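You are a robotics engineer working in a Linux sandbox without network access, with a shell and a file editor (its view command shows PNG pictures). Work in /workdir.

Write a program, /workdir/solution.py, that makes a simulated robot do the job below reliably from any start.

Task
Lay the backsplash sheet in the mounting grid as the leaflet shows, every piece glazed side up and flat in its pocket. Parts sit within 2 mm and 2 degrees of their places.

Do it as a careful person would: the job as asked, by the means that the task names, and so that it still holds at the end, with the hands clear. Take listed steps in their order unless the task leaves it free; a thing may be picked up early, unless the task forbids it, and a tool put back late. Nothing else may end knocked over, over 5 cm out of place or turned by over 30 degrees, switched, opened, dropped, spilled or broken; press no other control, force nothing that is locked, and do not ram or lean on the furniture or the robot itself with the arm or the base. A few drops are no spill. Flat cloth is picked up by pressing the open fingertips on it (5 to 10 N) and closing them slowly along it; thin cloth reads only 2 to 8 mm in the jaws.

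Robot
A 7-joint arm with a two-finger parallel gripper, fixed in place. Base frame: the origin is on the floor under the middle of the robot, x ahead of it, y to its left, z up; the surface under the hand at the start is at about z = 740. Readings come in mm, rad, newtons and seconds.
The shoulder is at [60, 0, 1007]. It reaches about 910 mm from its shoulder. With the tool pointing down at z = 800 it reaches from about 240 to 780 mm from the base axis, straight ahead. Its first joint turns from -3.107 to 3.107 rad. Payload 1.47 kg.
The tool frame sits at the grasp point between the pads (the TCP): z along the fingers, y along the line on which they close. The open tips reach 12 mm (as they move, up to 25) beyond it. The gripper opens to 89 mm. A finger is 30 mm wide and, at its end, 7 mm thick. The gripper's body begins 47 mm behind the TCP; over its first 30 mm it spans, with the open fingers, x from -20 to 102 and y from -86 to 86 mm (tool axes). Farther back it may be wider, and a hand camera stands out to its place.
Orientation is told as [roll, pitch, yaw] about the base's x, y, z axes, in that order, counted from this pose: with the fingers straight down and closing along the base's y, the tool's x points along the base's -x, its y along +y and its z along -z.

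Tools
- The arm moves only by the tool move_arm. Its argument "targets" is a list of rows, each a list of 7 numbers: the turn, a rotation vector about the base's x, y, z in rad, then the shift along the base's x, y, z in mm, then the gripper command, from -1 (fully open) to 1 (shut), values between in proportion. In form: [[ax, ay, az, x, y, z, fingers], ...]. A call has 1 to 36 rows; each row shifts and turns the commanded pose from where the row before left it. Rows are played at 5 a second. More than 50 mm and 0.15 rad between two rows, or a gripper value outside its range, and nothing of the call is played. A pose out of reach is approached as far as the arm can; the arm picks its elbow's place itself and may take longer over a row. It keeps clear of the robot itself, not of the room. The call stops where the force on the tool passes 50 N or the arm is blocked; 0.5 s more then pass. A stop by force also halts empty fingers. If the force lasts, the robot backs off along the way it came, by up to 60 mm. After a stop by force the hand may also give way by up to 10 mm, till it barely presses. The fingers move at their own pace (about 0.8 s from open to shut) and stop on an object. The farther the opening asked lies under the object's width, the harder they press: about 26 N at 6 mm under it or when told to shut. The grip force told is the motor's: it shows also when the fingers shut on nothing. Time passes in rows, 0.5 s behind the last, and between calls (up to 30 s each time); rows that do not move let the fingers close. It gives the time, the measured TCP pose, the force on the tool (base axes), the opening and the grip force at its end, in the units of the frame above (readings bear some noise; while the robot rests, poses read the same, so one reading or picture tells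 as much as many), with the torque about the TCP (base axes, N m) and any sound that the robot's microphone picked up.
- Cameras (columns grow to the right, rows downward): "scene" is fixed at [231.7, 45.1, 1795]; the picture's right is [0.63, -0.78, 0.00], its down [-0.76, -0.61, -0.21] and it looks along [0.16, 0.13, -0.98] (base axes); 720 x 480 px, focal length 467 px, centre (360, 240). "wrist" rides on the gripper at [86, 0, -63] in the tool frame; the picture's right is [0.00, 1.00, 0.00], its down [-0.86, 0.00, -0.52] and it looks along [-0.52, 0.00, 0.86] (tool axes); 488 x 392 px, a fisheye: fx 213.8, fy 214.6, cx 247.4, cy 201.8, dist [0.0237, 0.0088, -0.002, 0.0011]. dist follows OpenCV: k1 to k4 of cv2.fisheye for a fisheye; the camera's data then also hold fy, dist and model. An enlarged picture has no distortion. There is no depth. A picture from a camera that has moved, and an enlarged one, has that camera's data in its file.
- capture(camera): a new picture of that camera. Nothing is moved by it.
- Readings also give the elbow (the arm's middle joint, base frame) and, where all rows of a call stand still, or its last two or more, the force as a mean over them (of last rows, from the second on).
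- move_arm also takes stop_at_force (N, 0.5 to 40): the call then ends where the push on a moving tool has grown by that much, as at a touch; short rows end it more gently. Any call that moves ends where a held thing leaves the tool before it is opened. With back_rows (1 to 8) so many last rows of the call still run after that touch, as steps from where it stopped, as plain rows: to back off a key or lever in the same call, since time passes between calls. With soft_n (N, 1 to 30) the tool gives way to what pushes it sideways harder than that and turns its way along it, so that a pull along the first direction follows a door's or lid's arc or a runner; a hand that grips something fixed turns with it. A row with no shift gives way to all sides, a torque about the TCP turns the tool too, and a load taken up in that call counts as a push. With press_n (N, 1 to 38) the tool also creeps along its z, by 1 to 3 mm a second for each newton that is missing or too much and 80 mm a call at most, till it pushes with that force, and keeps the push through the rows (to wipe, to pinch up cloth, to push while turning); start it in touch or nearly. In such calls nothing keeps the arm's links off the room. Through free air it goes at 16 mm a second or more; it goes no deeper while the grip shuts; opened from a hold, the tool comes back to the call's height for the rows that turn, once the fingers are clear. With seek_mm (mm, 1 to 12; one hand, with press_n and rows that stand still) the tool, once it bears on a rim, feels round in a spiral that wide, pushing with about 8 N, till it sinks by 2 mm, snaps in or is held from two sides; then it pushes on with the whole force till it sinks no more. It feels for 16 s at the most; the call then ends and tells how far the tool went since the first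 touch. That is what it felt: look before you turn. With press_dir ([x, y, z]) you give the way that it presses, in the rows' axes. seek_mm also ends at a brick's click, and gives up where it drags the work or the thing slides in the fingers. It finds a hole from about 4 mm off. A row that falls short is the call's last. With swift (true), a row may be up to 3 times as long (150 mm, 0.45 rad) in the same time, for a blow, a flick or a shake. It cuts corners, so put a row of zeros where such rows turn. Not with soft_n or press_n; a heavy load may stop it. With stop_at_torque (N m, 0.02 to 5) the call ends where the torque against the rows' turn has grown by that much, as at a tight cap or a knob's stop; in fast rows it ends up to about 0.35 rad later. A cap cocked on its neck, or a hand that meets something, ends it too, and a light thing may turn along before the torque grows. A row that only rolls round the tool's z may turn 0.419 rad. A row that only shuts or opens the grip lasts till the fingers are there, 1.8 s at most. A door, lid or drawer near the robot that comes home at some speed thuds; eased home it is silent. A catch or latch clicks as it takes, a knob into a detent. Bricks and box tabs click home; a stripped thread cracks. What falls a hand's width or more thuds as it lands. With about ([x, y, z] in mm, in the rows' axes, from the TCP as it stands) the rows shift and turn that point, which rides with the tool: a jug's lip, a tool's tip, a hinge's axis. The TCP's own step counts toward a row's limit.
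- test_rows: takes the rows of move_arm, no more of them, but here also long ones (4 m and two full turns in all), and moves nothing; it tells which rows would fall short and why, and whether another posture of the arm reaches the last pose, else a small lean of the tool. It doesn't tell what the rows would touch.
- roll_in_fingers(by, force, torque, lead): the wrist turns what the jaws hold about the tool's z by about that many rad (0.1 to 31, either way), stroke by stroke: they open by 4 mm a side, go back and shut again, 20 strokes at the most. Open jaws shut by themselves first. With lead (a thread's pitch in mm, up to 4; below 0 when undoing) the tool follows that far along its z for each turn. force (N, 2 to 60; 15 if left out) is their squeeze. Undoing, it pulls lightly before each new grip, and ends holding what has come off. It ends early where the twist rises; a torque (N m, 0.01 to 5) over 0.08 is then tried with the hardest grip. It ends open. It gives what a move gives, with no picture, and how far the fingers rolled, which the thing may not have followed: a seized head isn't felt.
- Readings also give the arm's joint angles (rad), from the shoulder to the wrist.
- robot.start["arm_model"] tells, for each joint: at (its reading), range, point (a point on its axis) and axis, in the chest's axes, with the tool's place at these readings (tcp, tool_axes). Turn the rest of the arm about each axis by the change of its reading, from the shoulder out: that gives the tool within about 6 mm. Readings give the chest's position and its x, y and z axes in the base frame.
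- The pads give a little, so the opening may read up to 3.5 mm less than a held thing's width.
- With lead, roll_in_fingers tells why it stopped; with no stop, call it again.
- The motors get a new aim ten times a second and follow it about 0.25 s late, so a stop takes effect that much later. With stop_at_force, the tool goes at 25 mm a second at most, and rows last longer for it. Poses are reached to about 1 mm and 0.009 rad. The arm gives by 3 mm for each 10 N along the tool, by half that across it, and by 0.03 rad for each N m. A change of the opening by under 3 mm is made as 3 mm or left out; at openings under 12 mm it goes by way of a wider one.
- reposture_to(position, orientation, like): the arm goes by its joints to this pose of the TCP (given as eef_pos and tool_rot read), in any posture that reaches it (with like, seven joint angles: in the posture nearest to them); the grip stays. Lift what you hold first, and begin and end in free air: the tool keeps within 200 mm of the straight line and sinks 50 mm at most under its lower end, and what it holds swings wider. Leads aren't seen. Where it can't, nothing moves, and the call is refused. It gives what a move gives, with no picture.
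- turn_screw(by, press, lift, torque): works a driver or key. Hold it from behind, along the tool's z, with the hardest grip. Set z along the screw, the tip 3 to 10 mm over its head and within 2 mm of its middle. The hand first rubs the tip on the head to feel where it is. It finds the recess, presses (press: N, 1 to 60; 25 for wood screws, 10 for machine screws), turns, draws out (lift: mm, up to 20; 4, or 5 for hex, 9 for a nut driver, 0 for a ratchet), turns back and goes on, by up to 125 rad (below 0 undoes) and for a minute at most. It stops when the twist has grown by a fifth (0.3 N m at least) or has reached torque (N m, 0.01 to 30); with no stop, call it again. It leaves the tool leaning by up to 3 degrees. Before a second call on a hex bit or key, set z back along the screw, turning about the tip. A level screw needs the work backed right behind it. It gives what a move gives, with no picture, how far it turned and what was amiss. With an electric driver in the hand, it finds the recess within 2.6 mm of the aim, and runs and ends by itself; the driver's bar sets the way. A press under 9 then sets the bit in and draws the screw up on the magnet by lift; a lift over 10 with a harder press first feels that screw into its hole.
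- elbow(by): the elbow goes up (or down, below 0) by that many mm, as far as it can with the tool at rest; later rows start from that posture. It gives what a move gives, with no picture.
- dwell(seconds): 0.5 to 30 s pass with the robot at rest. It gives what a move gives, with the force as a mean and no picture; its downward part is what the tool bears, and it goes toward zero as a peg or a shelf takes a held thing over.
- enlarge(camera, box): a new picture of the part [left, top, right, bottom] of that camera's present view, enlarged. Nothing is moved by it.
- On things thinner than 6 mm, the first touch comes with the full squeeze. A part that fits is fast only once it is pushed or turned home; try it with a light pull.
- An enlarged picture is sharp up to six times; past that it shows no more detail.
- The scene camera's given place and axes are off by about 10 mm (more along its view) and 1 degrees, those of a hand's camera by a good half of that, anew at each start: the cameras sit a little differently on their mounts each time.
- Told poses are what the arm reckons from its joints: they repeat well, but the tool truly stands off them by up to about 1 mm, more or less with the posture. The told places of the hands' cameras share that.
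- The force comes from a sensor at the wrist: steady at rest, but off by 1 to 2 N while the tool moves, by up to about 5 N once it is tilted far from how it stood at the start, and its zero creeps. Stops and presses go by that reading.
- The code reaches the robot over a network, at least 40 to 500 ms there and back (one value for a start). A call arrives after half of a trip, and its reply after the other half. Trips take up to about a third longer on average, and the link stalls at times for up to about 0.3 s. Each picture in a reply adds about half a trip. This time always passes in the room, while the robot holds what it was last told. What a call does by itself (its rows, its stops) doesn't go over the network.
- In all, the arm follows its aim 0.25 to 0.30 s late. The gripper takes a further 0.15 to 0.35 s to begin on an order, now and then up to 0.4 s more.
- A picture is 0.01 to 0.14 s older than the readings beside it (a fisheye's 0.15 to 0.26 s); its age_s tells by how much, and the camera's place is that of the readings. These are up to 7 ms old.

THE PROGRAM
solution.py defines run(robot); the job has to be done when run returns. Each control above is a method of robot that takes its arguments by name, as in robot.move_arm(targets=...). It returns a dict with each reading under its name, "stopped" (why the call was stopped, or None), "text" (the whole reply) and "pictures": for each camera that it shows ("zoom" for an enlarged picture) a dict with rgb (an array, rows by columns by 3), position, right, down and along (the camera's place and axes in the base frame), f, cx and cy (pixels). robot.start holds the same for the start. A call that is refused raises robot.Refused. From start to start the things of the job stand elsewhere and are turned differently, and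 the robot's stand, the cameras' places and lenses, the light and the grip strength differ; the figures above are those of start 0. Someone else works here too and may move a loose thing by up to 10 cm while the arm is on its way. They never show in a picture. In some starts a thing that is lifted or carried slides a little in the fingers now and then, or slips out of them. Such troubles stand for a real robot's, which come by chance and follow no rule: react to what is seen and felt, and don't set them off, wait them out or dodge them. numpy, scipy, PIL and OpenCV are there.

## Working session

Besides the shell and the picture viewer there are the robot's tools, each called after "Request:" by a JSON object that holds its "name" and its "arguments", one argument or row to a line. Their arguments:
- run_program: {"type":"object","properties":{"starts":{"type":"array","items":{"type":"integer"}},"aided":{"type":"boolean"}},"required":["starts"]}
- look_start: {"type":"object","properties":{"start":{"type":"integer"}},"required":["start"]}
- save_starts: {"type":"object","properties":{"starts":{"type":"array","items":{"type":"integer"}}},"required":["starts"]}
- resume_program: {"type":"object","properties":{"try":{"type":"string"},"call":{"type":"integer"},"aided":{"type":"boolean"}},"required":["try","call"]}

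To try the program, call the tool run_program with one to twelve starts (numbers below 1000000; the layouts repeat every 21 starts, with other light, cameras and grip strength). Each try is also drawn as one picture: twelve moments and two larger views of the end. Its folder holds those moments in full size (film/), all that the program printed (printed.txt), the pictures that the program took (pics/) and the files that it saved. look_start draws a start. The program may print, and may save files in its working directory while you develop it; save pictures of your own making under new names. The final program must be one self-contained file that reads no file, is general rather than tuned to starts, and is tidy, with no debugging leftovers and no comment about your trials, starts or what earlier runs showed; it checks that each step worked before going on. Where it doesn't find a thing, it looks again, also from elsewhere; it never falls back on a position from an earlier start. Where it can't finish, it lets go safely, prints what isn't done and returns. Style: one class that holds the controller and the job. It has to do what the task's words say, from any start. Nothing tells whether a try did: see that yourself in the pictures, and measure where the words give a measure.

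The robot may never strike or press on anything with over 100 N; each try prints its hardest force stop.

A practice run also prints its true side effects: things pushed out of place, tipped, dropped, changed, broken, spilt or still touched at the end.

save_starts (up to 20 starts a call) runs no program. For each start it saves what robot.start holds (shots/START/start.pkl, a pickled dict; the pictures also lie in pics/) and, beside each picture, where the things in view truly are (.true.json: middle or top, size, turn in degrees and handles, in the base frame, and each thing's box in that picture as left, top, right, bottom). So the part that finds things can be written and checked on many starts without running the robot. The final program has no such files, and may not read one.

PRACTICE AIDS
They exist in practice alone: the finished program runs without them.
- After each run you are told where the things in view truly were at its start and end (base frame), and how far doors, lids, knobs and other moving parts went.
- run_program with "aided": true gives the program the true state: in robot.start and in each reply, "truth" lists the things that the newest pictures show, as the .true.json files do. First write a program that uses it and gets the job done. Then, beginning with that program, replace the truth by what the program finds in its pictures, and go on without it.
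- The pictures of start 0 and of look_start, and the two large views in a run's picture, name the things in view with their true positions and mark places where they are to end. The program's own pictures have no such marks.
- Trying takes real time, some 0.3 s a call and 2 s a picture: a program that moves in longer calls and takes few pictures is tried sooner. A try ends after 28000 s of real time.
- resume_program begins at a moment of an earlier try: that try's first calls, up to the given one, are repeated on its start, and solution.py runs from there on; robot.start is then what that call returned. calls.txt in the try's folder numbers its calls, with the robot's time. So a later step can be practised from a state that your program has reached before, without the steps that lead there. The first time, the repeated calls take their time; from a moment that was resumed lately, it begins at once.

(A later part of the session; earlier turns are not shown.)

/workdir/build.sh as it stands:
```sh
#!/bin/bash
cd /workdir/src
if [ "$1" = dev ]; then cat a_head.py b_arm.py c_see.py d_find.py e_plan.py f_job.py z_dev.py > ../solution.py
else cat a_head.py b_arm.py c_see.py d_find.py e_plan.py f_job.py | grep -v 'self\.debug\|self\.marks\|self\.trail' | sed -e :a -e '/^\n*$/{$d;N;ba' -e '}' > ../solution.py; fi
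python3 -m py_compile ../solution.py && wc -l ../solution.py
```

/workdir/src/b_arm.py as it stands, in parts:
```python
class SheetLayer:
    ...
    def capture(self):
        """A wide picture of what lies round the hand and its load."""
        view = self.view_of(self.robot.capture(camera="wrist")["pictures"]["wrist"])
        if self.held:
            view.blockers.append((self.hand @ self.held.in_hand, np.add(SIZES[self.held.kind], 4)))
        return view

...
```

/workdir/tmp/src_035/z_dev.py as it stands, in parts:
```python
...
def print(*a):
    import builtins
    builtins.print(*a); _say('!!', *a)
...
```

Request:
{"name": "run_program", "arguments": {
  "starts": [20,72,73,74,75,76,77,78,79,80,81,82],
  "aided": false
}}

```text
start 20: the program ran to its end; ended at 534 s after 315 calls; force stops 0; side effects: none; picture: runs/044_start20/film.png
truly, at the start (base frame, mm): tile mounting grid middle [348.0, 436.0, 748.0], turned -45.0 degrees; herringbone tile middle [132.0, 476.0, 757.0], turned -154.0 degrees; herringbone tile middle [97.0, 555.0, 757.0], turned 48.0 degrees; herringbone tile middle [9.0, 625.0, 757.0], turned 161.0 degrees; herringbone tile middle [290.0, 635.0, 757.0], turned -148.0 degrees; herringbone tile middle [435.0, 261.0, 757.0], turned 45.0 degrees; herringbone tile middle [500.0, 212.0, 757.0], turned -123.0 degrees; accent tile middle [217.0, 714.0, 754.0], turned 143.0 degrees; accent tile middle [498.0, 353.0, 757.0], turned 141.0 degrees; accent tile middle [578.0, 299.0, 757.0], turned 170.0 degrees; accent tile middle [110.0, 750.0, 757.0], turned 68.0 degrees; pencil liner middle [571.0, 195.0, 760.0], turned 45.0 degrees; brass edge trim middle [654.0, 209.0, 758.0], turned 58.0 degrees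; trim board middle [530.0, 236.0, 746.0], turned -45.0 degrees
truly, at the end (base frame, mm): tile mounting grid middle [348.0, 436.0, 748.0], turned -45.0 degrees; herringbone tile middle [132.0, 476.0, 757.0], turned -154.0 degrees; herringbone tile middle [97.0, 555.0, 757.0], turned 48.0 degrees; herringbone tile middle [9.0, 625.0, 757.0], turned 161.0 degrees; herringbone tile middle [290.0, 635.0, 757.0], turned -148.0 degrees; herringbone tile middle [435.0, 261.0, 757.0], turned 45.0 degrees; herringbone tile middle [500.0, 212.0, 757.0], turned -123.0 degrees; accent tile middle [217.0, 714.0, 754.0], turned 143.0 degrees; accent tile middle [498.0, 353.0, 757.0], turned 141.0 degrees; accent tile middle [578.0, 299.0, 757.0], turned 170.0 degrees; accent tile middle [110.0, 750.0, 757.0], turned 68.0 degrees; pencil liner middle [419.0, 507.0, 762.0], turned 135.0 degrees; brass edge trim middle [431.0, 519.0, 758.0], turned 135.0 degrees; backsplash leaflet middle [626.0, 619.0, 873.0], turned -41.0 degrees; trim board middle [530.0, 236.0, 746.0], turned -45.0 degrees; tile board middle [141.0, 604.0, 746.0], turned -42.0 degrees
Looking again: the liner piece didn't go into its pocket
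Looking again: the jaws missed the liner piece
Looking again: the jaws missed the liner piece
Looking again: the liner piece isn't where it was seen
Looking again: the liner piece didn't go into its pocket
Looking again: the jaws missed the liner piece
Looking again: the jaws missed the liner piece
Looking again: the liner piece isn't where it was seen
Looking again: the jaws missed the liner piece
Stopped: a liner piece couldn't be laid
Not laid: liner, teal, teal, teal, cream, cream, cream, red, red, amber, amber

start 72: the program ran to its end; ended at 611 s after 422 calls; force stops 0; side effects: none; picture: runs/044_start72/film.png
truly, at the start (base frame, mm): tile mounting grid middle [348.0, 435.0, 748.0], turned -45.0 degrees; herringbone tile middle [-1.0, 655.0, 757.0], turned -161.0 degrees; herringbone tile middle [66.0, 581.0, 757.0], turned 43.0 degrees; herringbone tile middle [147.0, 809.0, 752.0], turned -14.0 degrees; herringbone tile middle [223.0, 708.0, 754.0], turned -66.0 degrees; herringbone tile middle [411.0, 245.0, 757.0], turned 46.0 degrees; herringbone tile middle [468.0, 190.0, 757.0], turned 46.0 degrees; accent tile middle [137.0, 652.0, 757.0], turned -70.0 degrees; accent tile middle [493.0, 330.0, 757.0], turned 46.0 degrees; accent tile middle [567.0, 293.0, 757.0], turned 177.0 degrees; accent tile middle [199.0, 599.0, 757.0], turned 57.0 degrees; pencil liner middle [548.0, 182.0, 760.0], turned 46.0 degrees; brass edge trim middle [581.0, 150.0, 758.0], turned 46.0 degrees; trim board middle [507.0, 222.0, 746.0], turned -44.0 degrees
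truly, at the end (base frame, mm): tile mounting grid middle [348.0, 435.0, 748.0], turned -45.0 degrees; herringbone tile middle [320.0, 407.0, 757.0], turned -45.0 degrees; herringbone tile middle [282.0, 480.0, 757.0], turned 46.0 degrees; herringbone tile middle [246.0, 406.0, 757.0], turned -44.0 degrees; herringbone tile middle [357.0, 334.0, 757.0], turned -135.0 degrees; herringbone tile middle [394.0, 407.0, 757.0], turned 135.0 degrees; herringbone tile middle [356.0, 480.0, 757.0], turned 45.0 degrees; accent tile middle [302.0, 351.0, 757.0], turned -134.0 degrees; accent tile middle [338.0, 535.0, 757.0], turned 45.0 degrees; accent tile middle [412.0, 462.0, 757.0], turned -135.0 degrees; accent tile middle [449.0, 426.0, 757.0], turned 45.0 degrees; pencil liner middle [419.0, 506.0, 760.0], turned 135.0 degrees; brass edge trim middle [431.0, 519.0, 758.0], turned 135.0 degrees; trim board middle [507.0, 222.0, 746.0], turned -44.0 degrees; backsplash leaflet middle [523.0, 634.0, 873.0], turned -46.0 degrees
Looking again: the trim piece isn't where it was seen
Looking again: the cream piece has slipped out
The sheet is laid.

start 73: the program ran to its end; ended at 595 s after 405 calls; force stops 0; side effects: none; picture: runs/044_start73/film.png
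truly, at the start (base frame, mm): tile mounting grid middle [561.0, 140.0, 748.0], turned -87.0 degrees; herringbone tile middle [476.0, 352.0, 757.0], turned 0.0 degrees; herringbone tile middle [508.0, 454.0, 757.0], turned 167.0 degrees; herringbone tile middle [513.0, 566.0, 755.0], turned -122.0 degrees; herringbone tile middle [608.0, 352.0, 757.0], turned 0.0 degrees; herringbone tile middle [477.0, -56.0, 757.0], turned 2.0 degrees; herringbone tile middle [480.0, -136.0, 757.0], turned 2.0 degrees; accent tile middle [610.0, 432.0, 757.0], turned 0.0 degrees; accent tile middle [664.0, -85.0, 753.0], turned -178.0 degrees; accent tile middle [578.0, -64.0, 757.0], turned -37.0 degrees; accent tile middle [412.0, 542.0, 755.0], turned 148.0 degrees; pencil liner middle [531.0, -197.0, 760.0], turned 2.0 degrees; brass edge trim middle [532.0, -243.0, 758.0], turned 2.0 degrees; tile board middle [542.0, 432.0, 746.0], turned -90.0 degrees
truly, at the end (base frame, mm): tile mounting grid middle [561.0, 140.0, 748.0], turned -87.0 degrees; herringbone tile middle [521.0, 137.0, 757.0], turned 93.0 degrees; herringbone tile middle [543.0, 217.0, 757.0], turned -177.0 degrees; herringbone tile middle [466.0, 186.0, 757.0], turned -87.0 degrees; herringbone tile middle [597.0, 167.0, 757.0], turned 3.0 degrees; herringbone tile middle [575.0, 89.0, 757.0], turned 93.0 degrees; herringbone tile middle [499.0, 58.0, 757.0], turned 3.0 degrees; accent tile middle [629.0, 65.0, 757.0], turned 3.0 degrees; accent tile middle [626.0, 117.0, 757.0], turned -87.0 degrees; accent tile middle [620.0, 222.0, 757.0], turned 3.0 degrees; accent tile middle [470.0, 108.0, 757.0], turned -177.0 degrees; pencil liner middle [660.0, 146.0, 760.0], turned 93.0 degrees; brass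 edge trim middle [679.0, 146.0, 758.0], turned 93.0 degrees; trim board middle [530.0, -139.0, 746.0], turned -88.0 degrees; backsplash leaflet middle [860.0, 122.0, 873.0], turned -94.0 degrees
Looking again: the teal piece wasn't felt
The sheet is laid.

start 74: the program ran to its end; ended at 570 s after 390 calls; force stops 0; side effects: none; picture: runs/044_start74/film.png
truly, at the start (base frame, mm): tile mounting grid middle [366.0, 391.0, 748.0], turned -44.0 degrees; herringbone tile middle [143.0, 463.0, 757.0], turned 24.0 degrees; herringbone tile middle [106.0, 551.0, 757.0], turned 43.0 degrees; herringbone tile middle [73.0, 649.0, 757.0], turned -151.0 degrees; herringbone tile middle [257.0, 583.0, 757.0], turned 43.0 degrees; herringbone tile middle [546.0, 279.0, 757.0], turned -38.0 degrees; herringbone tile middle [531.0, 155.0, 757.0], turned 48.0 degrees; accent tile middle [210.0, 671.0, 757.0], turned -44.0 degrees; accent tile middle [592.0, 351.0, 753.0], turned 57.0 degrees; accent tile middle [641.0, 303.0, 754.0], turned -123.0 degrees; accent tile middle [-2.0, 581.0, 757.0], turned 105.0 degrees; pencil liner middle [612.0, 149.0, 760.0], turned 48.0 degrees; brass edge trim middle [646.0, 118.0, 758.0], turned 48.0 degrees; trim board middle [569.0, 188.0, 746.0], turned -42.0 degrees; backsplash leaflet middle [648.0, 570.0, 873.0], turned -35.0 degrees
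truly, at the end (base frame, mm): tile mounting grid middle [366.0, 391.0, 748.0], turned -44.0 degrees; herringbone tile middle [412.0, 363.0, 757.0], turned -44.0 degrees; herringbone tile middle [300.0, 435.0, 757.0], turned 46.0 degrees; herringbone tile middle [265.0, 361.0, 757.0], turned -44.0 degrees; herringbone tile middle [376.0, 289.0, 757.0], turned 46.0 degrees; herringbone tile middle [338.0, 362.0, 757.0], turned 136.0 degrees; herringbone tile middle [374.0, 436.0, 757.0], turned 46.0 degrees; accent tile middle [321.0, 307.0, 757.0], turned -44.0 degrees; accent tile middle [354.0, 491.0, 757.0], turned 46.0 degrees; accent tile middle [429.0, 419.0, 757.0], turned -134.0 degrees; accent tile middle [466.0, 383.0, 757.0], turned 46.0 degrees; pencil liner middle [436.0, 462.0, 760.0], turned 136.0 degrees; brass edge trim middle [448.0, 475.0, 758.0], turned 136.0 degrees; trim board middle [569.0, 188.0, 746.0], turned -42.0 degrees; backsplash leaflet middle [648.0, 570.0, 873.0], turned -35.0 degrees
Looking again: the cream piece isn't where it was seen
Looking again: the amber piece has slipped out
The sheet is laid.

start 75: the program ran to its end; ended at 641 s after 352 calls; force stops 0; side effects: none; picture: runs/044_start75/film.png
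truly, at the start (base frame, mm): tile mounting grid middle [404.0, 434.0, 748.0], turned -43.0 degrees; herringbone tile middle [229.0, 515.0, 757.0], turned 45.0 degrees; herringbone tile middle [172.0, 571.0, 757.0], turned 45.0 degrees; herringbone tile middle [123.0, 666.0, 757.0], turned -6.0 degrees; herringbone tile middle [322.0, 608.0, 757.0], turned 45.0 degrees; herringbone tile middle [501.0, 271.0, 757.0], turned 46.0 degrees; herringbone tile middle [559.0, 215.0, 757.0], turned 46.0 degrees; accent tile middle [292.0, 675.0, 757.0], turned -67.0 degrees; accent tile middle [606.0, 376.0, 757.0], turned 86.0 degrees; accent tile middle [675.0, 334.0, 757.0], turned -162.0 degrees; accent tile middle [191.0, 783.0, 753.0], turned -17.0 degrees; pencil liner middle [639.0, 207.0, 760.0], turned 46.0 degrees; brass edge trim middle [754.0, 215.0, 755.0], turned 25.0 degrees; trim board middle [597.0, 248.0, 746.0], turned -44.0 degrees; tile board middle [219.0, 618.0, 746.0], turned -45.0 degrees
truly, at the end (base frame, mm): tile mounting grid middle [404.0, 434.0, 748.0], turned -43.0 degrees; herringbone tile middle [376.0, 405.0, 757.0], turned 137.0 degrees; herringbone tile middle [410.0, 480.0, 757.0], turned 47.0 degrees; herringbone tile middle [302.0, 402.0, 757.0], turned -43.0 degrees; herringbone tile middle [416.0, 333.0, 757.0], turned 47.0 degrees; herringbone tile middle [450.0, 408.0, 757.0], turned -43.0 degrees; herringbone tile middle [337.0, 477.0, 757.0], turned 47.0 degrees; accent tile middle [504.0, 429.0, 757.0], turned -133.0 degrees; accent tile middle [390.0, 534.0, 757.0], turned 137.0 degrees; accent tile middle [466.0, 464.0, 757.0], turned -133.0 degrees; accent tile middle [360.0, 349.0, 757.0], turned -43.0 degrees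; pencil liner middle [472.0, 508.0, 760.0], turned 137.0 degrees; brass edge trim middle [484.0, 521.0, 758.0], turned 137.0 degrees; trim board middle [597.0, 247.0, 746.0], turned -44.0 degrees; tile board middle [219.0, 618.0, 746.0], turned -45.0 degrees
The sheet is laid.

start 76: the program ran to its end; ended at 551 s after 357 calls; force stops 0; side effects: none; picture: runs/044_start76/film.png
truly, at the start (base frame, mm): tile mounting grid middle [330.0, 396.0, 748.0], turned -40.0 degrees; herringbone tile middle [113.0, 482.0, 757.0], turned 46.0 degrees; herringbone tile middle [28.0, 509.0, 757.0], turned 40.0 degrees; herringbone tile middle [69.0, 619.0, 757.0], turned -40.0 degrees; herringbone tile middle [204.0, 577.0, 757.0], turned 46.0 degrees; herringbone tile middle [421.0, 181.0, 757.0], turned 57.0 degrees; herringbone tile middle [488.0, 138.0, 757.0], turned 57.0 degrees; accent tile middle [175.0, 650.0, 757.0], turned 98.0 degrees; accent tile middle [501.0, 324.0, 757.0], turned -63.0 degrees; accent tile middle [552.0, 238.0, 757.0], turned 57.0 degrees; accent tile middle [125.0, 754.0, 753.0], turned -71.0 degrees; pencil liner middle [568.0, 147.0, 760.0], turned 57.0 degrees; brass edge trim middle [607.0, 122.0, 758.0], turned 57.0 degrees; trim board middle [520.0, 178.0, 746.0], turned -33.0 degrees
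truly, at the end (base frame, mm): tile mounting grid middle [330.0, 396.0, 748.0], turned -40.0 degrees; herringbone tile middle [304.0, 366.0, 757.0], turned 140.0 degrees; herringbone tile middle [335.0, 442.0, 757.0], turned 50.0 degrees; herringbone tile middle [231.0, 359.0, 757.0], turned -40.0 degrees; herringbone tile middle [347.0, 295.0, 757.0], turned 50.0 degrees; herringbone tile middle [377.0, 371.0, 757.0], turned -40.0 degrees; herringbone tile middle [261.0, 435.0, 757.0], turned 50.0 degrees; accent tile middle [431.0, 394.0, 757.0], turned 50.0 degrees; accent tile middle [391.0, 428.0, 757.0], turned -40.0 degrees; accent tile middle [312.0, 495.0, 757.0], turned 50.0 degrees; accent tile middle [290.0, 309.0, 757.0], turned -130.0 degrees; pencil liner middle [394.0, 473.0, 760.0], turned 140.0 degrees; brass edge trim middle [406.0, 486.0, 758.0], turned 140.0 degrees; trim board middle [520.0, 178.0, 746.0], turned -33.0 degrees; backsplash leaflet middle [530.0, 625.0, 873.0], turned -48.0 degrees
The sheet is laid.

start 77: the program ran to its end; ended at 601 s after 371 calls; force stops 0; side effects: none; picture: runs/044_start77/film.png
truly, at the start (base frame, mm): tile mounting grid middle [358.0, 444.0, 748.0], turned -41.0 degrees; herringbone tile middle [168.0, 527.0, 757.0], turned 48.0 degrees; herringbone tile middle [109.0, 580.0, 757.0], turned 48.0 degrees; herringbone tile middle [49.0, 634.0, 757.0], turned 48.0 degrees; herringbone tile middle [256.0, 625.0, 757.0], turned 48.0 degrees; herringbone tile middle [487.0, 244.0, 757.0], turned 41.0 degrees; herringbone tile middle [498.0, 150.0, 757.0], turned 57.0 degrees; accent tile middle [231.0, 709.0, 757.0], turned -28.0 degrees; accent tile middle [576.0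, 322.0, 757.0], turned 41.0 degrees; accent tile middle [649.0, 291.0, 757.0], turned -91.0 degrees; accent tile middle [184.0, 774.0, 756.0], turned -176.0 degrees; pencil liner middle [619.0, 169.0, 760.0], turned 41.0 degrees; brass edge trim middle [650.0, 135.0, 758.0], turned 41.0 degrees; tile board middle [153.0, 629.0, 746.0], turned -42.0 degrees; backsplash leaflet middle [612.0, 625.0, 873.0], turned -48.0 degrees
truly, at the end (base frame, mm): tile mounting grid middle [358.0, 444.0, 748.0], turned -41.0 degrees; herringbone tile middle [332.0, 413.0, 757.0], turned 139.0 degrees; herringbone tile middle [291.0, 485.0, 757.0], turned 49.0 degrees; herringbone tile middle [258.0, 409.0, 757.0], turned 139.0 degrees; herringbone tile middle [364.0, 490.0, 757.0], turned 49.0 degrees; herringbone tile middle [406.0, 418.0, 757.0], turned 139.0 degrees; herringbone tile middle [374.0, 343.0, 757.0], turned 49.0 degrees; accent tile middle [459.0, 440.0, 757.0], turned -41.0 degrees; accent tile middle [342.0, 543.0, 757.0], turned 49.0 degrees; accent tile middle [421.0, 475.0, 757.0], turned -41.0 degrees; accent tile middle [318.0, 357.0, 757.0], turned 139.0 degrees; pencil liner middle [425.0, 519.0, 760.0], turned 139.0 degrees; brass edge trim middle [436.0, 532.0, 758.0], turned 139.0 degrees; trim board middle [581.0, 213.0, 746.0], turned -49.0 degrees; backsplash leaflet middle [612.0, 625.0, 873.0], turned -48.0 degrees
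truly, parts that move: kettle switch turns from 0 (shut) to 14 (open) degrees: 0 at the start, 0 to 0 on the way, 0 at the end
Looking again: the trim piece isn't where it was seen
The sheet is laid.

start 78: the program ran to its end; ended at 548 s after 352 calls; force stops 0; side effects: none; picture: runs/044_start78/film.png
truly, at the start (base frame, mm): tile mounting grid middle [483.0, 148.0, 748.0], turned -92.0 degrees; herringbone tile middle [446.0, 350.0, 757.0], turned 6.0 degrees; herringbone tile middle [438.0, 429.0, 757.0], turned 6.0 degrees; herringbone tile middle [410.0, 538.0, 757.0], turned 63.0 degrees; herringbone tile middle [577.0, 363.0, 757.0], turned 6.0 degrees; herringbone tile middle [499.0, -38.0, 757.0], turned -6.0 degrees; herringbone tile middle [421.0, -119.0, 757.0], turned -7.0 degrees; accent tile middle [571.0, 443.0, 757.0], turned 6.0 degrees; accent tile middle [591.0, -43.0, 757.0], turned -14.0 degrees; accent tile middle [597.0, -136.0, 757.0], turned 79.0 degrees; accent tile middle [502.0, 561.0, 756.0], turned 69.0 degrees; pencil liner middle [532.0, -185.0, 760.0], turned -6.0 degrees; brass edge trim middle [527.0, -231.0, 758.0], turned -6.0 degrees; tile board middle [504.0, 436.0, 746.0], turned -84.0 degrees
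truly, at the end (base frame, mm): tile mounting grid middle [483.0, 148.0, 748.0], turned -92.0 degrees; herringbone tile middle [443.0, 150.0, 757.0], turned 88.0 degrees; herringbone tile middle [414.0, 73.0, 757.0], turned -2.0 degrees; herringbone tile middle [394.0, 205.0, 757.0], turned 88.0 degrees; herringbone tile middle [523.0, 173.0, 757.0], turned -2.0 degrees; herringbone tile middle [493.0, 96.0, 757.0], turned 88.0 degrees; herringbone tile middle [472.0, 227.0, 757.0], turned -2.0 degrees; accent tile middle [545.0, 68.0, 757.0], turned -2.0 degrees; accent tile middle [550.0, 224.0, 757.0], turned -2.0 degrees; accent tile middle [547.0, 120.0, 757.0], turned 88.0 degrees; accent tile middle [391.0, 126.0, 757.0], turned -2.0 degrees; pencil liner middle [584.0, 144.0, 760.0], turned 88.0 degrees; brass edge trim middle [601.0, 143.0, 758.0], turned 88.0 degrees; trim board middle [539.0, -128.0, 746.0], turned -96.0 degrees
truly, parts that move: kettle switch turns from 0 (shut) to 14 (open) degrees: 0 at the start, 0 to 0 on the way, 0 at the end
The sheet is laid.

start 79: the program ran to its end; ended at 721 s after 381 calls; force stops 0; side effects: none; picture: runs/044_start79/film.png
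truly, at the start (base frame, mm): tile mounting grid middle [488.0, 449.0, 748.0], turned -45.0 degrees; herringbone tile middle [276.0, 514.0, 757.0], turned 42.0 degrees; herringbone tile middle [245.0, 597.0, 757.0], turned -131.0 degrees; herringbone tile middle [106.0, 606.0, 755.0], turned -45.0 degrees; herringbone tile middle [414.0, 621.0, 757.0], turned 26.0 degrees; herringbone tile middle [556.0, 276.0, 757.0], turned 49.0 degrees; herringbone tile middle [633.0, 205.0, 757.0], turned 45.0 degrees; accent tile middle [175.0, 661.0, 757.0], turned 64.0 degrees; accent tile middle [660.0, 345.0, 757.0], turned 45.0 degrees; accent tile middle [716.0, 288.0, 757.0], turned 45.0 degrees; accent tile middle [269.0, 765.0, 757.0], turned 121.0 degrees; pencil liner middle [713.0, 195.0, 760.0], turned 45.0 degrees; brass edge trim middle [745.0, 163.0, 758.0], turned 45.0 degrees; trim board middle [672.0, 236.0, 746.0], turned -45.0 degrees
truly, at the end (base frame, mm): tile mounting grid middle [488.0, 449.0, 748.0], turned -45.0 degrees; herringbone tile middle [459.0, 421.0, 757.0], turned 135.0 degrees; herringbone tile middle [497.0, 495.0, 757.0], turned -135.0 degrees; herringbone tile middle [386.0, 422.0, 757.0], turned -45.0 degrees; herringbone tile middle [495.0, 348.0, 757.0], turned 45.0 degrees; herringbone tile middle [533.0, 421.0, 757.0], turned -45.0 degrees; herringbone tile middle [423.0, 495.0, 757.0], turned 45.0 degrees; accent tile middle [440.0, 366.0, 757.0], turned 45.0 degrees; accent tile middle [478.0, 550.0, 757.0], turned 44.0 degrees; accent tile middle [551.0, 476.0, 757.0], turned 44.0 degrees; accent tile middle [588.0, 439.0, 757.0], turned 135.0 degrees; pencil liner middle [559.0, 519.0, 760.0], turned 135.0 degrees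; brass edge trim middle [571.0, 533.0, 758.0], turned 135.0 degrees; tile board middle [272.0, 618.0, 746.0], turned -48.0 degrees; trim board middle [672.0, 236.0, 746.0], turned -45.0 degrees; backsplash leaflet middle [616.0, 728.0, 873.0], turned -45.0 degrees
Looking again: the liner piece isn't where it was seen
The sheet is laid.

start 80: the program ran to its end; ended at 548 s after 406 calls; force stops 0; side effects: none; picture: runs/044_start80/film.png
truly, at the start (base frame, mm): tile mounting grid middle [383.0, 400.0, 748.0], turned -45.0 degrees; herringbone tile middle [157.0, 425.0, 757.0], turned 42.0 degrees; herringbone tile middle [131.0, 529.0, 757.0], turned -60.0 degrees; herringbone tile middle [11.0, 591.0, 757.0], turned 86.0 degrees; herringbone tile middle [263.0, 575.0, 757.0], turned 44.0 degrees; herringbone tile middle [463.0, 224.0, 757.0], turned 49.0 degrees; herringbone tile middle [523.0, 171.0, 757.0], turned 49.0 degrees; accent tile middle [133.0, 684.0, 757.0], turned -130.0 degrees; accent tile middle [559.0, 268.0, 757.0], turned -73.0 degrees; accent tile middle [626.0, 330.0, 753.0], turned -143.0 degrees; accent tile middle [199.0, 727.0, 757.0], turned 9.0 degrees; pencil liner middle [603.0, 166.0, 760.0], turned 49.0 degrees; brass edge trim middle [638.0, 136.0, 758.0], turned 49.0 degrees; trim board middle [560.0, 205.0, 746.0], turned -41.0 degrees
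truly, at the end (base frame, mm): tile mounting grid middle [383.0, 400.0, 748.0], turned -45.0 degrees; herringbone tile middle [355.0, 372.0, 757.0], turned 135.0 degrees; herringbone tile middle [318.0, 445.0, 757.0], turned -135.0 degrees; herringbone tile middle [281.0, 372.0, 757.0], turned 135.0 degrees; herringbone tile middle [392.0, 446.0, 757.0], turned 45.0 degrees; herringbone tile middle [428.0, 372.0, 757.0], turned 135.0 degrees; herringbone tile middle [392.0, 299.0, 757.0], turned 45.0 degrees; accent tile middle [484.0, 391.0, 757.0], turned -135.0 degrees; accent tile middle [373.0, 500.0, 757.0], turned -45.0 degrees; accent tile middle [447.0, 427.0, 757.0], turned -135.0 degrees; accent tile middle [336.0, 317.0, 757.0], turned -45.0 degrees; pencil liner middle [454.0, 471.0, 760.0], turned 135.0 degrees; brass edge trim middle [467.0, 484.0, 758.0], turned 135.0 degrees; trim board middle [560.0, 205.0, 746.0], turned -41.0 degrees
truly, parts that move: kettle switch turns from 0 (shut) to 14 (open) degrees: 0 at the start, 0 to 0 on the way, 0 at the end
Looking again: the liner piece isn't where it was seen
The sheet is laid.

start 81: the program ran to its end; ended at 584 s after 380 calls; force stops 0; side effects: none; picture: runs/044_start81/film.png
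truly, at the start (base frame, mm): tile mounting grid middle [384.0, 308.0, 748.0], turned -39.0 degrees; herringbone tile middle [166.0, 348.0, 757.0], turned 44.0 degrees; herringbone tile middle [127.0, 456.0, 757.0], turned 46.0 degrees; herringbone tile middle [69.0, 512.0, 757.0], turned 46.0 degrees; herringbone tile middle [276.0, 495.0, 757.0], turned 46.0 degrees; herringbone tile middle [492.0, 138.0, 757.0], turned 40.0 degrees; herringbone tile middle [544.0, 77.0, 757.0], turned 40.0 degrees; accent tile middle [182.0, 559.0, 757.0], turned 29.0 degrees; accent tile middle [582.0, 214.0, 757.0], turned 40.0 degrees; accent tile middle [635.0, 140.0, 757.0], turned 110.0 degrees; accent tile middle [155.0, 657.0, 757.0], turned 32.0 degrees; pencil liner middle [623.0, 61.0, 760.0], turned 40.0 degrees; brass edge trim middle [652.0, 26.0, 758.0], turned 40.0 degrees; trim board middle [585.0, 105.0, 746.0], turned -50.0 degrees
truly, at the end (base frame, mm): tile mounting grid middle [384.0, 308.0, 748.0], turned -39.0 degrees; herringbone tile middle [433.0, 285.0, 757.0], turned -39.0 degrees; herringbone tile middle [315.0, 346.0, 757.0], turned 51.0 degrees; herringbone tile middle [286.0, 268.0, 757.0], turned -39.0 degrees; herringbone tile middle [404.0, 208.0, 757.0], turned 52.0 degrees; herringbone tile middle [359.0, 277.0, 757.0], turned -39.0 degrees; herringbone tile middle [388.0, 354.0, 757.0], turned 51.0 degrees; accent tile middle [486.0, 309.0, 757.0], turned -39.0 degrees; accent tile middle [364.0, 407.0, 757.0], turned 51.0 degrees; accent tile middle [445.0, 342.0, 757.0], turned 141.0 degrees; accent tile middle [347.0, 220.0, 757.0], turned -39.0 degrees; pencil liner middle [447.0, 386.0, 760.0], turned -39.0 degrees; brass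 edge trim middle [458.0, 400.0, 758.0], turned -39.0 degrees; trim board middle [585.0, 105.0, 746.0], turned -50.0 degrees; tile board middle [173.0, 503.0, 746.0], turned -44.0 degrees; backsplash leaflet middle [605.0, 531.0, 873.0], turned -46.0 degrees
Looking again: the liner piece has slipped out
Looking again: the teal piece has slipped out
The sheet is laid.

start 82: the program ran to its end; ended at 964 s after 490 calls; force stops 0; side effects: none; picture: runs/044_start82/film.png
truly, at the start (base frame, mm): tile mounting grid middle [350.0, 339.0, 748.0], turned -46.0 degrees; herringbone tile middle [151.0, 444.0, 757.0], turned 42.0 degrees; herringbone tile middle [3.0, 503.0, 754.0], turned -56.0 degrees; herringbone tile middle [45.0, 613.0, 757.0], turned 54.0 degrees; herringbone tile middle [249.0, 532.0, 757.0], turned 42.0 degrees; herringbone tile middle [436.0, 174.0, 757.0], turned 42.0 degrees; herringbone tile middle [489.0, 114.0, 757.0], turned 42.0 degrees; accent tile middle [197.0, 593.0, 757.0], turned 42.0 degrees; accent tile middle [550.0, 265.0, 757.0], turned -170.0 degrees; accent tile middle [577.0, 193.0, 757.0], turned 42.0 degrees; accent tile middle [154.0, 725.0, 756.0], turned -169.0 degrees; pencil liner middle [569.0, 101.0, 760.0], turned 42.0 degrees; brass edge trim middle [599.0, 67.0, 758.0], turned 42.0 degrees; tile board middle [146.0, 548.0, 746.0], turned -48.0 degrees
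truly, at the end (base frame, mm): tile mounting grid middle [383.0, 358.0, 748.0], turned -47.0 degrees; herringbone tile middle [354.0, 331.0, 757.0], turned 133.0 degrees; herringbone tile middle [389.0, 256.0, 757.0], turned -137.0 degrees; herringbone tile middle [281.0, 333.0, 757.0], turned 133.0 degrees; herringbone tile middle [319.0, 405.0, 757.0], turned 43.0 degrees; herringbone tile middle [428.0, 328.0, 757.0], turned -47.0 degrees; herringbone tile middle [393.0, 403.0, 757.0], turned 43.0 degrees; accent tile middle [483.0, 345.0, 757.0], turned 43.0 degrees; accent tile middle [448.0, 383.0, 757.0], turned -138.0 degrees; accent tile middle [377.0, 459.0, 757.0], turned 43.0 degrees; accent tile middle [334.0, 276.0, 757.0], turned 133.0 degrees; pencil liner middle [457.0, 427.0, 760.0], turned 133.0 degrees; brass edge trim middle [469.0, 439.0, 758.0], turned 133.0 degrees; trim board middle [530.0, 144.0, 746.0], turned -48.0 degrees; backsplash leaflet middle [586.0, 544.0, 873.0], turned -37.0 degrees
Looking again: the grid has been moved
Looking again: the teal piece has slipped out
Looking again: the teal piece has slipped out
Looking again: the cream piece has slipped out
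Looking again: the cream piece has slipped out
Looking again: the red piece has slipped out
Looking again: the amber piece has slipped out
The sheet is laid.
```

View /workdir/runs/044_start20/film.png

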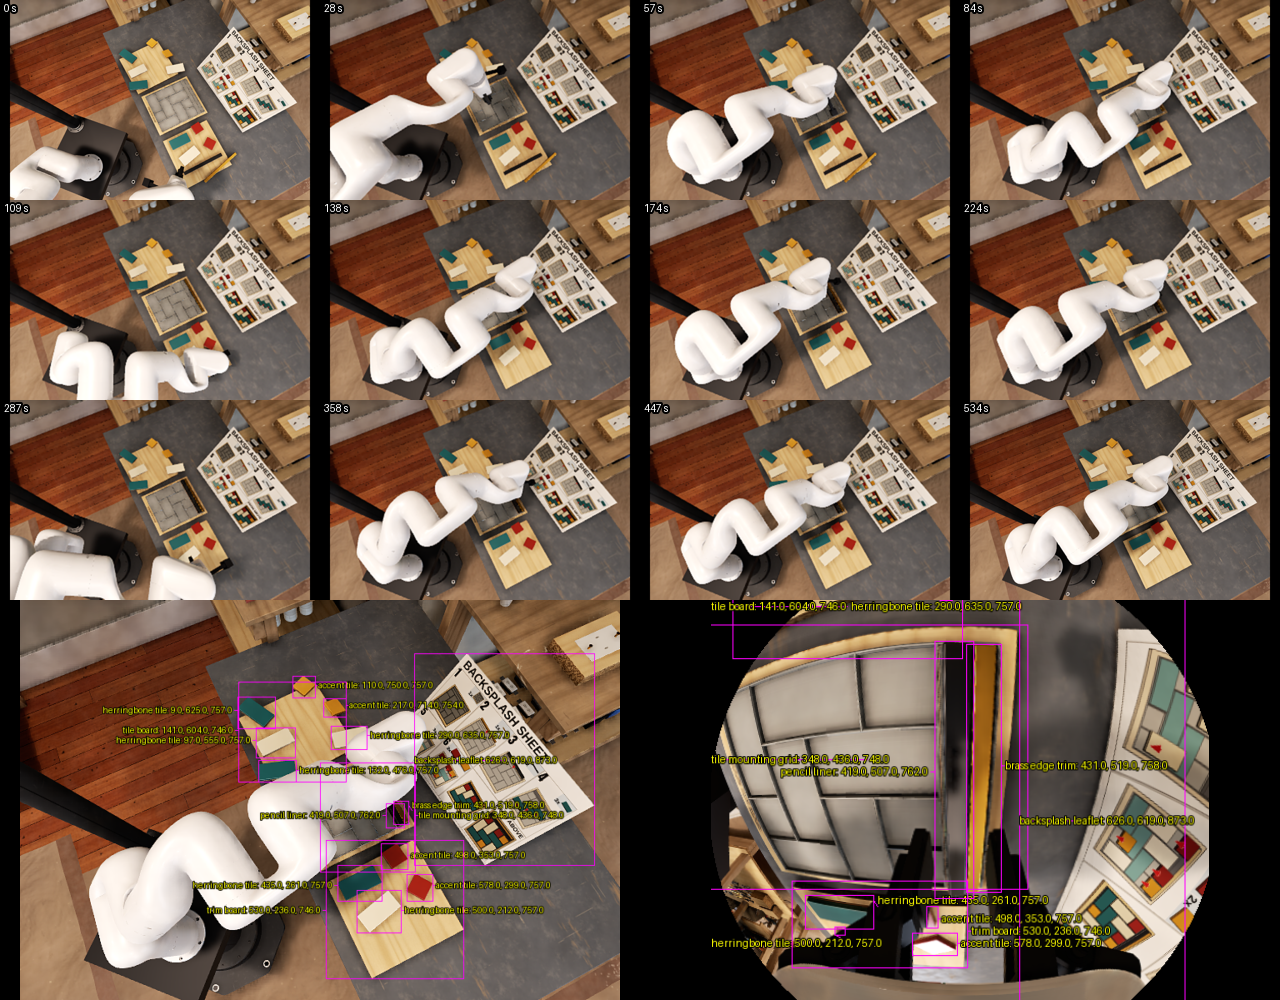

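```bash
cd /workdir && ls runs/044_start20 runs/044_start20/pics | head -150 | tr '\n' ' '; echo; sed -n 1,140p runs/044_start20/calls.txt | cut -c1-200
```

```text
runs/044_start20: calls.txt film film.png pics printed.txt solution.py  runs/044_start20/pics: 000_scene.json 000_scene.png 000_wrist.json 000_wrist.png 002_wrist.json 002_wrist.png 005_wrist.json 005_wrist.png 007_zoom.json 007_zoom.png 010_zoom.json 010_zoom.png 013_zoom.json 013_zoom.png 015_zoom.json 015_zoom.png 018_zoom.json 018_zoom.png 020_zoom.json 020_zoom.png 023_wrist.json 023_wrist.png 026_wrist.json 026_wrist.png 031_wrist.json 031_wrist.png 036_zoom.json 036_zoom.png 039_zoom.json 039_zoom.png 041_zoom.json 041_zoom.png 043_zoom.json 043_zoom.png 047_zoom.json 047_zoom.png 051_wrist.json 051_wrist.png 053_zoom.json 053_zoom.png 054_wrist.json 054_wrist.png 068_zoom.json 068_zoom.png 070_zoom.json 070_zoom.png 073_zoom.json 073_zoom.png 075_zoom.json 075_zoom.png 077_zoom.json 077_zoom.png 081_zoom.json 081_zoom.png 085_wrist.json 085_wrist.png 087_zoom.json 087_zoom.png 088_wrist.json 088_wrist.png 105_zoom.json 105_zoom.png 106_wrist.json 106_wrist.png 119_zoom.json 119_zoom.png 120_wrist.json 120_wrist.png 132_zoom.json 132_zoom.png 136_zoom.json 136_zoom.png 138_zoom.json 138_zoom.png 140_zoom.json 140_zoom.png 143_zoom.json 143_zoom.png 145_zoom.json 145_zoom.png 147_zoom.json 147_zoom.png 149_zoom.json 149_zoom.png 155_zoom.json 155_zoom.png 157_zoom.json 157_zoom.png 160_zoom.json 160_zoom.png 164_zoom.json 164_zoom.png 167_zoom.json 167_zoom.png 169_zoom.json 169_zoom.png 171_zoom.json 171_zoom.png 179_zoom.json 179_zoom.png 181_zoom.json 181_zoom.png 183_zoom.json 183_zoom.png 186_zoom.json 186_zoom.png 188_zoom.json 188_zoom.png 190_zoom.json 190_zoom.png 199_zoom.json 199_zoom.png 203_zoom.json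 203_zoom.png 205_zoom.json 205_zoom.png 207_zoom.json 207_zoom.png 212_zoom.json 212_zoom.png 214_zoom.json 214_zoom.png 216_zoom.json 216_zoom.png 225_zoom.json 225_zoom.png 227_zoom.json 227_zoom.png 229_zoom.json 229_zoom.png 236_zoom.json 236_zoom.png 237_wrist.json 237_wrist.png 249_zoom.json 249_zoom.png 250_wrist.json 250_wrist.png 262_zoom.json 262_zoom.png 265_zoom.json 
1 3.5 s reposture_to
2 3.8 s capture
3 7.0 s reposture_to
4 7.2 s capture
5 10.2 s move_arm
6 10.3 s enlarge
7 14.4 s move_arm
8 14.6 s enlarge
9 21.3 s move_arm
10 21.5 s enlarge
11 25.6 s move_arm
12 25.8 s enlarge
13 28.4 s move_arm
14 28.6 s enlarge
15 31.1 s move_arm
16 31.4 s enlarge
17 40.0 s move_arm
18 40.1 s capture
19 47.0 s move_arm
20 47.2 s capture
21 49.3 s move_arm
22 52.1 s move_arm
23 53.6 s move_arm
24 53.8 s capture
25 55.4 s move_arm
26 57.2 s reposture_to
27 61.2 s move_arm
28 61.4 s enlarge
29 62.8 s move_arm
30 63.0 s enlarge
31 64.6 s move_arm
32 64.8 s enlarge
33 66.9 s move_arm
34 67.1 s enlarge
35 69.7 s move_arm
36 71.4 s move_arm
37 71.6 s enlarge
38 72.8 s move_arm
39 77.3 s move_arm
40 77.5 s capture
41 79.3 s move_arm
42 79.5 s enlarge
43 79.8 s capture
44 81.7 s move_arm
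45 83.6 s move_arm
46 85.1 s move_arm
47 86.7 s move_arm
48 87.8 s move_arm
49 89.5 s move_arm
50 90.7 s move_arm
51 93.5 s move_arm
52 94.4 s move_arm
53 96.4 s move_arm
54 96.5 s enlarge
55 100.3 s move_arm
56 100.5 s enlarge
57 101.9 s move_arm
58 102.1 s enlarge
59 103.8 s move_arm
60 104.0 s enlarge
61 106.3 s move_arm
62 106.4 s enlarge
63 109.0 s move_arm
64 110.5 s move_arm
65 110.7 s enlarge
66 111.9 s move_arm
67 116.0 s move_arm
68 116.2 s capture
69 118.0 s move_arm
70 118.2 s enlarge
71 118.5 s capture
72 120.2 s move_arm
73 121.8 s move_arm
74 123.7 s move_arm
75 125.3 s move_arm
76 127.1 s move_arm
77 128.0 s move_arm
78 129.5 s move_arm
79 130.6 s move_arm
80 131.7 s move_arm
81 132.9 s move_arm
82 135.0 s move_arm
83 135.9 s move_arm
84 137.8 s move_arm
85 138.0 s enlarge
86 138.3 s capture
87 142.5 s move_arm
88 143.8 s move_arm
89 146.3 s move_arm
90 147.6 s move_arm
91 149.3 s move_arm
92 150.6 s move_arm
93 151.7 s move_arm
94 153.2 s move_arm
95 154.1 s move_arm
96 156.2 s move_arm
97 156.3 s enlarge
98 156.6 s capture
99 158.7 s move_arm
100 159.9 s move_arm
101 161.7 s move_arm
102 163.0 s move_arm
103 164.5 s move_arm
104 165.8 s move_arm
105 166.9 s move_arm
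106 168.3 s move_arm
107 169.2 s move_arm
108 171.3 s move_arm
109 171.5 s enlarge
110 173.5 s move_arm
111 176.4 s move_arm
112 176.7 s enlarge
113 179.2 s move_arm
114 179.4 s enlarge
115 182.0 s move_arm
116 182.2 s enlarge
117 189.8 s move_arm
118 189.9 s enlarge
119 191.6 s move_arm
120 191.7 s enlarge
121 193.3 s move_arm
122 193.5 s enlarge
123 195.9 s move_arm
124 196.1 s enlarge
125 198.4 s move_arm
126 200.6 s move_arm
127 202.4 s move_arm
128 206.4 s move_arm
129 206.5 s enlarge
130 209.1 s move_arm
131 209.3 s enlarge
132 211.9 s move_arm
133 212.1 s enlarge
134 217.1 s move_arm
135 218.7 s reposture_to
136 222.7 s move_arm
137 222.8 s enlarge
138 224.5 s move_arm
139 224.7 s enlarge
140 226.5 s move_arm
```

```bash
cd /workdir && cp solution.py tmp/clean_044.py && cp -r src tmp/src_044 && cat > solution.py <<'E'
def run(robot):
    print(robot.start["text"][:600])
    r = robot.capture(camera="wrist")
    for t in r["truth"]:
        if "liner" in t["name"] or "grid" in t["name"]: print(t)
E
cat dev/show.py; cat dev/log.sh; cat src/z_dev.py; python3 dev/show.py 044_start20 4 400 073 075 077 081 087 105 119 132 143 145 147 149
```

```text
import sys,pickle,glob,numpy as np,cv2
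sys.path.insert(0,'/workdir/dev')
from mont import mont
def load():
    src=''.join(open(f'/workdir/src/{p}.py').read() for p in 'a_head b_arm c_see d_find e_plan f_job'.split())
    g={}; exec(compile(src,'sol','exec'),g); return g
g=load(); globals().update({k:v for k,v in g.items() if not k.startswith('__')})
np.set_printoptions(precision=2,suppress=True,linewidth=200)
def D(v): return v*[1,1,1,57.3,57.3,57.3]
class Run:
    def __init__(s,n):
        s.dir=sorted(glob.glob(f'/workdir/runs/{int(n):03d}_*' if str(n).isdigit() else f'/workdir/runs/{n}'))[0]
        d=pickle.load(open(s.dir+'/log.pkl','rb')); s.d=d; s.L=d['log']
        j=s.j=SheetLayer.__new__(SheetLayer); j.table=d['table']; j.grid=d['grid']; j.leaflet=d['leaflet']; j.boards=d['boards']; j.loose=[]; j.false_leads=[]; j.held=None; j.pockets=[]
        f=[f for e in s.L for f in e['fits']][-1]; j.mount=f['mount']; j.cast=f['cast']
    def view(s,i):
        s.j.reading=s.L[i]['r']; return s.j.view_of(s.L[i]['pic'])
    def redo(s,f,**over):
        f=dict(f,**over); j=s.j; j.mount=f.get('mount0',f['mount']); j.cast=f['cast']; V=[s.view(i) for i in f['views']]
        if f['kind']=='grid': r=j.fit_grid(V,f['frame'],f['reaches'],*f['a'],**f['k'])
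        else: r=j.fit_piece(V,f['kind'],f['frame'],f['reaches'],f['leeway'],f['blockers'])
        return V,r
    def draw(s,i,k=-1,size=640):
        e=s.L[i]; im=e['pic']['rgb'][...,::-1]; sc=size/im.shape[1]; im=cv2.resize(im,None,fx=sc,fy=sc,interpolation=cv2.INTER_CUBIC)
        if not e['fits']: return im
        f=e['fits'][k]; V,(T,q)=s.redo(f); j=s.j; v=V[-1]
        for vv,rows in j.marks:
            if vv is not v or not len(rows): continue
            C=v.told@j.mount; P=put(T,rows[:,:3]); n=rows[:,3:6]@C[:3,:3].T
            miss=np.sum(n*(P-C[:3,3]),1)+rows[:,6]
            for p,m,er in zip(j.project(v,P+n*(rows[:,6]-miss)[:,None]),miss,rows[:,7]):
                cv2.circle(im,tuple(np.int32(((p+.5)*sc-.5)*16)),20,(0,255,0) if abs(m)<3.5*er else (0,0,255),-1,cv2.LINE_AA,4)
        sz=SIZES.get(f['kind'],(232,276,0)); c=np.array([[-1,-1,1],[1,-1,1],[1,1,1],[-1,1,1],[-1,-1,1]])*np.array(sz)/2
        P=np.concatenate([np.linspace(c[a],c[a+1],12) for a in range(4)])
        cv2.polylines(im,[np.int32(np.clip((j.project(v,put(T,P))+.5)*sc-.5,-1e4,1e4)*16)],False,(255,0,255),1,cv2.LINE_AA,4)
        return im
if __name__=='__main__':
    R=Run(sys.argv[1]); ids=sys.argv[4:]; size=int(sys.argv[3])
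    ims=[R.L[int(i[:-1])]['pic']['rgb'][...,::-1].copy() if i.endswith('r') else R.draw(int(i),size=size) for i in ids]
    mont(ims,'/workdir/tmp/m.png',int(sys.argv[2]),size,ids)
#!/bin/bash
# log.sh RUNDIR-prefix : only the unusual lines of a dev log
for d in $(ls -d /workdir/runs/$1* /workdir/runs/$1 2>/dev/null | sort -u | { [ -d /workdir/runs/$1 ] && grep "$1\$" || cat; }); do echo "== $(basename $d)"; python3 - $d/dev.txt <<'PY'
import sys,re
for l in open(sys.argv[1]):
    l=l.rstrip(); w=l.split()
    if not w: continue
    k=w[0]; show=k in("plan_slide","!!",'stop:','drag','push','set_down','roll_over') or 'RAISED' in l or not l.startswith(' ')
    if k=='locate': show|=' tilt0.0 |' not in l
    if k=='pick': show|='pitch 0.00' not in l
    if k=='insert': show|='try 0' not in l
    if k=='feel': show|=w[1]=='None' or abs(float(w[1]))>0.6
    if k=='confirm': show|=w[1]!='True' or float(w[2])<0.6
    if show: print(l[:190])
PY
done


import pickle as _pk, traceback as _tb
np.set_printoptions(precision=2, suppress=True, linewidth=200)
_LOG = []
def _f(v):
    if isinstance(v, np.ndarray) and v.shape == (6,): return str(v * [1, 1, 1, 57.3, 57.3, 57.3])
    if isinstance(v, np.ndarray) and v.shape == (4, 4): return '%s yaw%.1f tilt%.1f' % (v[:3, 3], np.degrees(yaw_of(v)), np.degrees(tilt_of(v)))
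    if isinstance(v, (tuple, list)): return ' '.join(_f(x) for x in v)
    if isinstance(v, (float, np.floating)): return '%.2f' % v
    return str(v)
_OUT = []
def _say(*a): _OUT.append(' '.join(_f(x) for x in a))
def print(*a):
    import builtins
    builtins.print(*a); _say('!!', *a)
class Dev(SheetLayer):
    debug = None
    def view_of(self, picture):
        v = super().view_of(picture); v.n = len(_LOG)
        _LOG.append(dict(pic=picture, r={k: x for k, x in self.reading.items() if k not in ('pictures', 'text', 'arm_model')}, fits=[]))
        return v
    def fit_piece(self, views, kind, frame, reaches, leeway, blockers=()):
        r = super().fit_piece(views, kind, frame, reaches, leeway, blockers)
        _LOG[views[-1].n]['fits'].append(dict(kind=kind, views=[v.n for v in views], frame=frame, reaches=reaches, leeway=leeway, blockers=blockers, out=r, mount=self.mount, cast=self.cast))
        return r
    def fit_grid(self, views, frame, reaches, *a, **k):
        m = self.mount
        r = super().fit_grid(views, frame, reaches, *a, **k)
        _LOG[views[-1].n]['fits'].append(dict(kind='grid', views=[v.n for v in views], frame=frame, reaches=reaches, a=a, k=k, out=r, mount=self.mount, mount0=m, cast=self.cast))
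        if 'mount_leeway' in k: _say('   cal', r, offset(np.eye(4), self.mount))
        return r
    def follow(self, *a, **k):
        ok = super().follow(*a, **k)
        if not ok and 'changed by as much' not in str(self.reading['stopped']): _say('   stop:', (self.reading['stopped'] or 'REACH')[:70], self.hand[:3, 3], np.array(self.reading['force']))
        return ok
    def settle(self, goal, *a):
        self.trail = []; r = super().settle(goal, *a); _say('   settle', r, [m[:3] for m in self.trail[:-1]], offset(goal, self.hand)); return r
def _wrap(name, show):
    base = getattr(SheetLayer, name)
    def f(self, *a, **k):
        self.debug = None
        try: r = base(self, *a, **k)
        except RuntimeError as e:
            _say('  ', name, 'RAISED', e, self.debug if name == 'locate' else self.hand[:3, 3], '#%d' % (len(_LOG) - 1)); raise
        _say('  ', name, show(self, a, r), '#%d' % (len(_LOG) - 1))
        return r
    setattr(Dev, name, f)
_wrap('spot_grid', lambda s, a, r: (r, s.debug))
_wrap('learn_bench', lambda s, a, r: s.table)
_wrap('track_grid', lambda s, a, r: s.debug)
_wrap('find_pieces', lambda s, a, r: ('trim*', [(k, [c[0] for c in v[:4]]) for k, v in s.debug.items()]))
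_wrap('locate', lambda s, a, r: (a[0].kind, a[0].frame, '| free', s.debug))
_wrap('check_hold', lambda s, a, r: (s.debug, 'in hand', s.held.in_hand[:3, 3]))
_wrap('insert', lambda s, a, r: s.debug)
_wrap('confirm', lambda s, a, r: (r, s.debug))
_wrap('feel', lambda s, a, r: r)
_wrap('drag', lambda s, a, r: a[1])
_wrap('inspect', lambda s, a, r: r)
_wrap('pick', lambda s, a, r: (a[1][:3, 3], 'pitch', float(np.degrees(tilt_of(a[1]))), 'open', s.reading['opening'], s.reading['grasp_force'], s.held.in_hand[:3, 3]))
_wrap('set_down', lambda s, a, r: '')
_wrap('push', lambda s, a, r: (a[1][:3,3]-a[0][:3,3], s.hand[:3,3]-a[1][:3,3]))
_wrap('roll_over', lambda s, a, r: '')
_wrap('shows_back', lambda s, a, r: (r, s.debug))
_wrap('plan_slide', lambda s, a, r: r)

_wrap('fill', lambda s, a, r: ('=====', a[0].kind, 't', s.reading['time_s'], np.array(s.reading['joint angles'])[[0, 2, 4, 6]]))
def run(robot):
    j = Dev(robot)
    try: j.run()
    except Exception: print(_tb.format_exc())
    _pk.dump(dict(log=_LOG, grid=j.grid, table=j.table, leaflet=j.leaflet, boards=j.boards), open('log.pkl', 'wb'))
    open('dev.txt', 'w').write('\n'.join(_OUT) + '\n')Traceback (most recent call last):
  File "/workdir/dev/show.py", line 38, in <module>
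    R=Run(sys.argv[1]); ids=sys.argv[4:]; size=int(sys.argv[3])
  File "/workdir/dev/show.py", line 13, in __init__
    d=pickle.load(open(s.dir+'/log.pkl','rb')); s.d=d; s.L=d['log']
                  ~~~~^^^^^^^^^^^^^^^^^^^^^^^
FileNotFoundError: [Errno 2] No such file or directory: '/workdir/runs/044_start20/log.pkl'
```

Request:
{"name": "resume_program", "arguments": {
  "try": "044_start20",
  "call": 84,
  "aided": true
}}

```text
start 20: the program ran to its end; ended at 138 s after 1 calls; force stops 0; side effects: none; picture: runs/045_start20/film.png
truly, at the start (base frame, mm): tile mounting grid middle [348.0, 436.0, 748.0], turned -45.0 degrees; herringbone tile middle [132.0, 476.0, 757.0], turned -154.0 degrees; herringbone tile middle [97.0, 555.0, 757.0], turned 48.0 degrees; herringbone tile middle [9.0, 625.0, 757.0], turned 161.0 degrees; herringbone tile middle [290.0, 635.0, 757.0], turned -148.0 degrees; herringbone tile middle [435.0, 261.0, 757.0], turned 45.0 degrees; herringbone tile middle [500.0, 212.0, 757.0], turned -123.0 degrees; accent tile middle [217.0, 714.0, 754.0], turned 143.0 degrees; accent tile middle [498.0, 353.0, 757.0], turned 141.0 degrees; accent tile middle [578.0, 299.0, 757.0], turned 170.0 degrees; accent tile middle [110.0, 750.0, 757.0], turned 68.0 degrees; pencil liner middle [571.0, 195.0, 760.0], turned 45.0 degrees; brass edge trim middle [654.0, 209.0, 758.0], turned 58.0 degrees; trim board middle [530.0, 236.0, 746.0], turned -45.0 degrees
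truly, at the end (base frame, mm): tile mounting grid middle [348.0, 436.0, 748.0], turned -45.0 degrees; herringbone tile middle [132.0, 476.0, 757.0], turned -154.0 degrees; herringbone tile middle [97.0, 555.0, 757.0], turned 48.0 degrees; herringbone tile middle [9.0, 625.0, 757.0], turned 161.0 degrees; herringbone tile middle [290.0, 635.0, 757.0], turned -148.0 degrees; herringbone tile middle [435.0, 261.0, 757.0], turned 45.0 degrees; herringbone tile middle [500.0, 212.0, 757.0], turned -123.0 degrees; accent tile middle [217.0, 714.0, 754.0], turned 143.0 degrees; accent tile middle [498.0, 353.0, 757.0], turned 141.0 degrees; accent tile middle [578.0, 299.0, 757.0], turned 170.0 degrees; accent tile middle [110.0, 750.0, 757.0], turned 68.0 degrees; pencil liner middle [418.0, 506.0, 762.0], turned 135.0 degrees; brass edge trim middle [431.0, 519.0, 758.0], turned 135.0 degrees; backsplash leaflet middle [626.0, 619.0, 873.0], turned -41.0 degrees; trim board middle [530.0, 236.0, 746.0], turned -45.0 degrees; tile board middle [141.0, 604.0, 746.0], turned -42.0 degrees
time_s: 137.8
eef_pos: [432.2, 490.4, 868.0]
tool_rot: [0.002, -0.002, -0.794]
force: [0.0, 0.1, 0.1]
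mean force: [-0.17, -0.35, 0.31]
wrist_torque: [-0.03, 0.01, 0.01]
opening: 0.0
grasp_force: 18.4
joint angles: [0.541, 0.642, 0.501, 1.511, -0.335, 1.072, -1.229]
elbow: [229.0, 131.0, 1214.2]
joints allow a turn about the tool's z of: [4.712, -2.094]
chest position: [0.1, -0.2, 1007.0]
chest axes: [[1.0, 0.0, 0.0], [0.0, 1.0, 0.0], [0.0, 0.0, 1.0]]
{'name': 'tile mounting grid', 'centre': [348.0, 436.0, 748.0], 'size': [232.0, 276.0, 17.0], 'yaw': -45.0, 'tilt': 0, 'foot_top_z': [740.0, 757.0]}
{'name': 'pencil liner', 'centre': [418.0, 506.0, 762.0], 'size': [204.0, 16.0, 16.0], 'yaw': 135.0, 'tilt': 21, 'foot_top_z': [752.0, 772.0]}
```

```bash
cd /workdir && ./build.sh dev
```

```text
1735 ../solution.py
```

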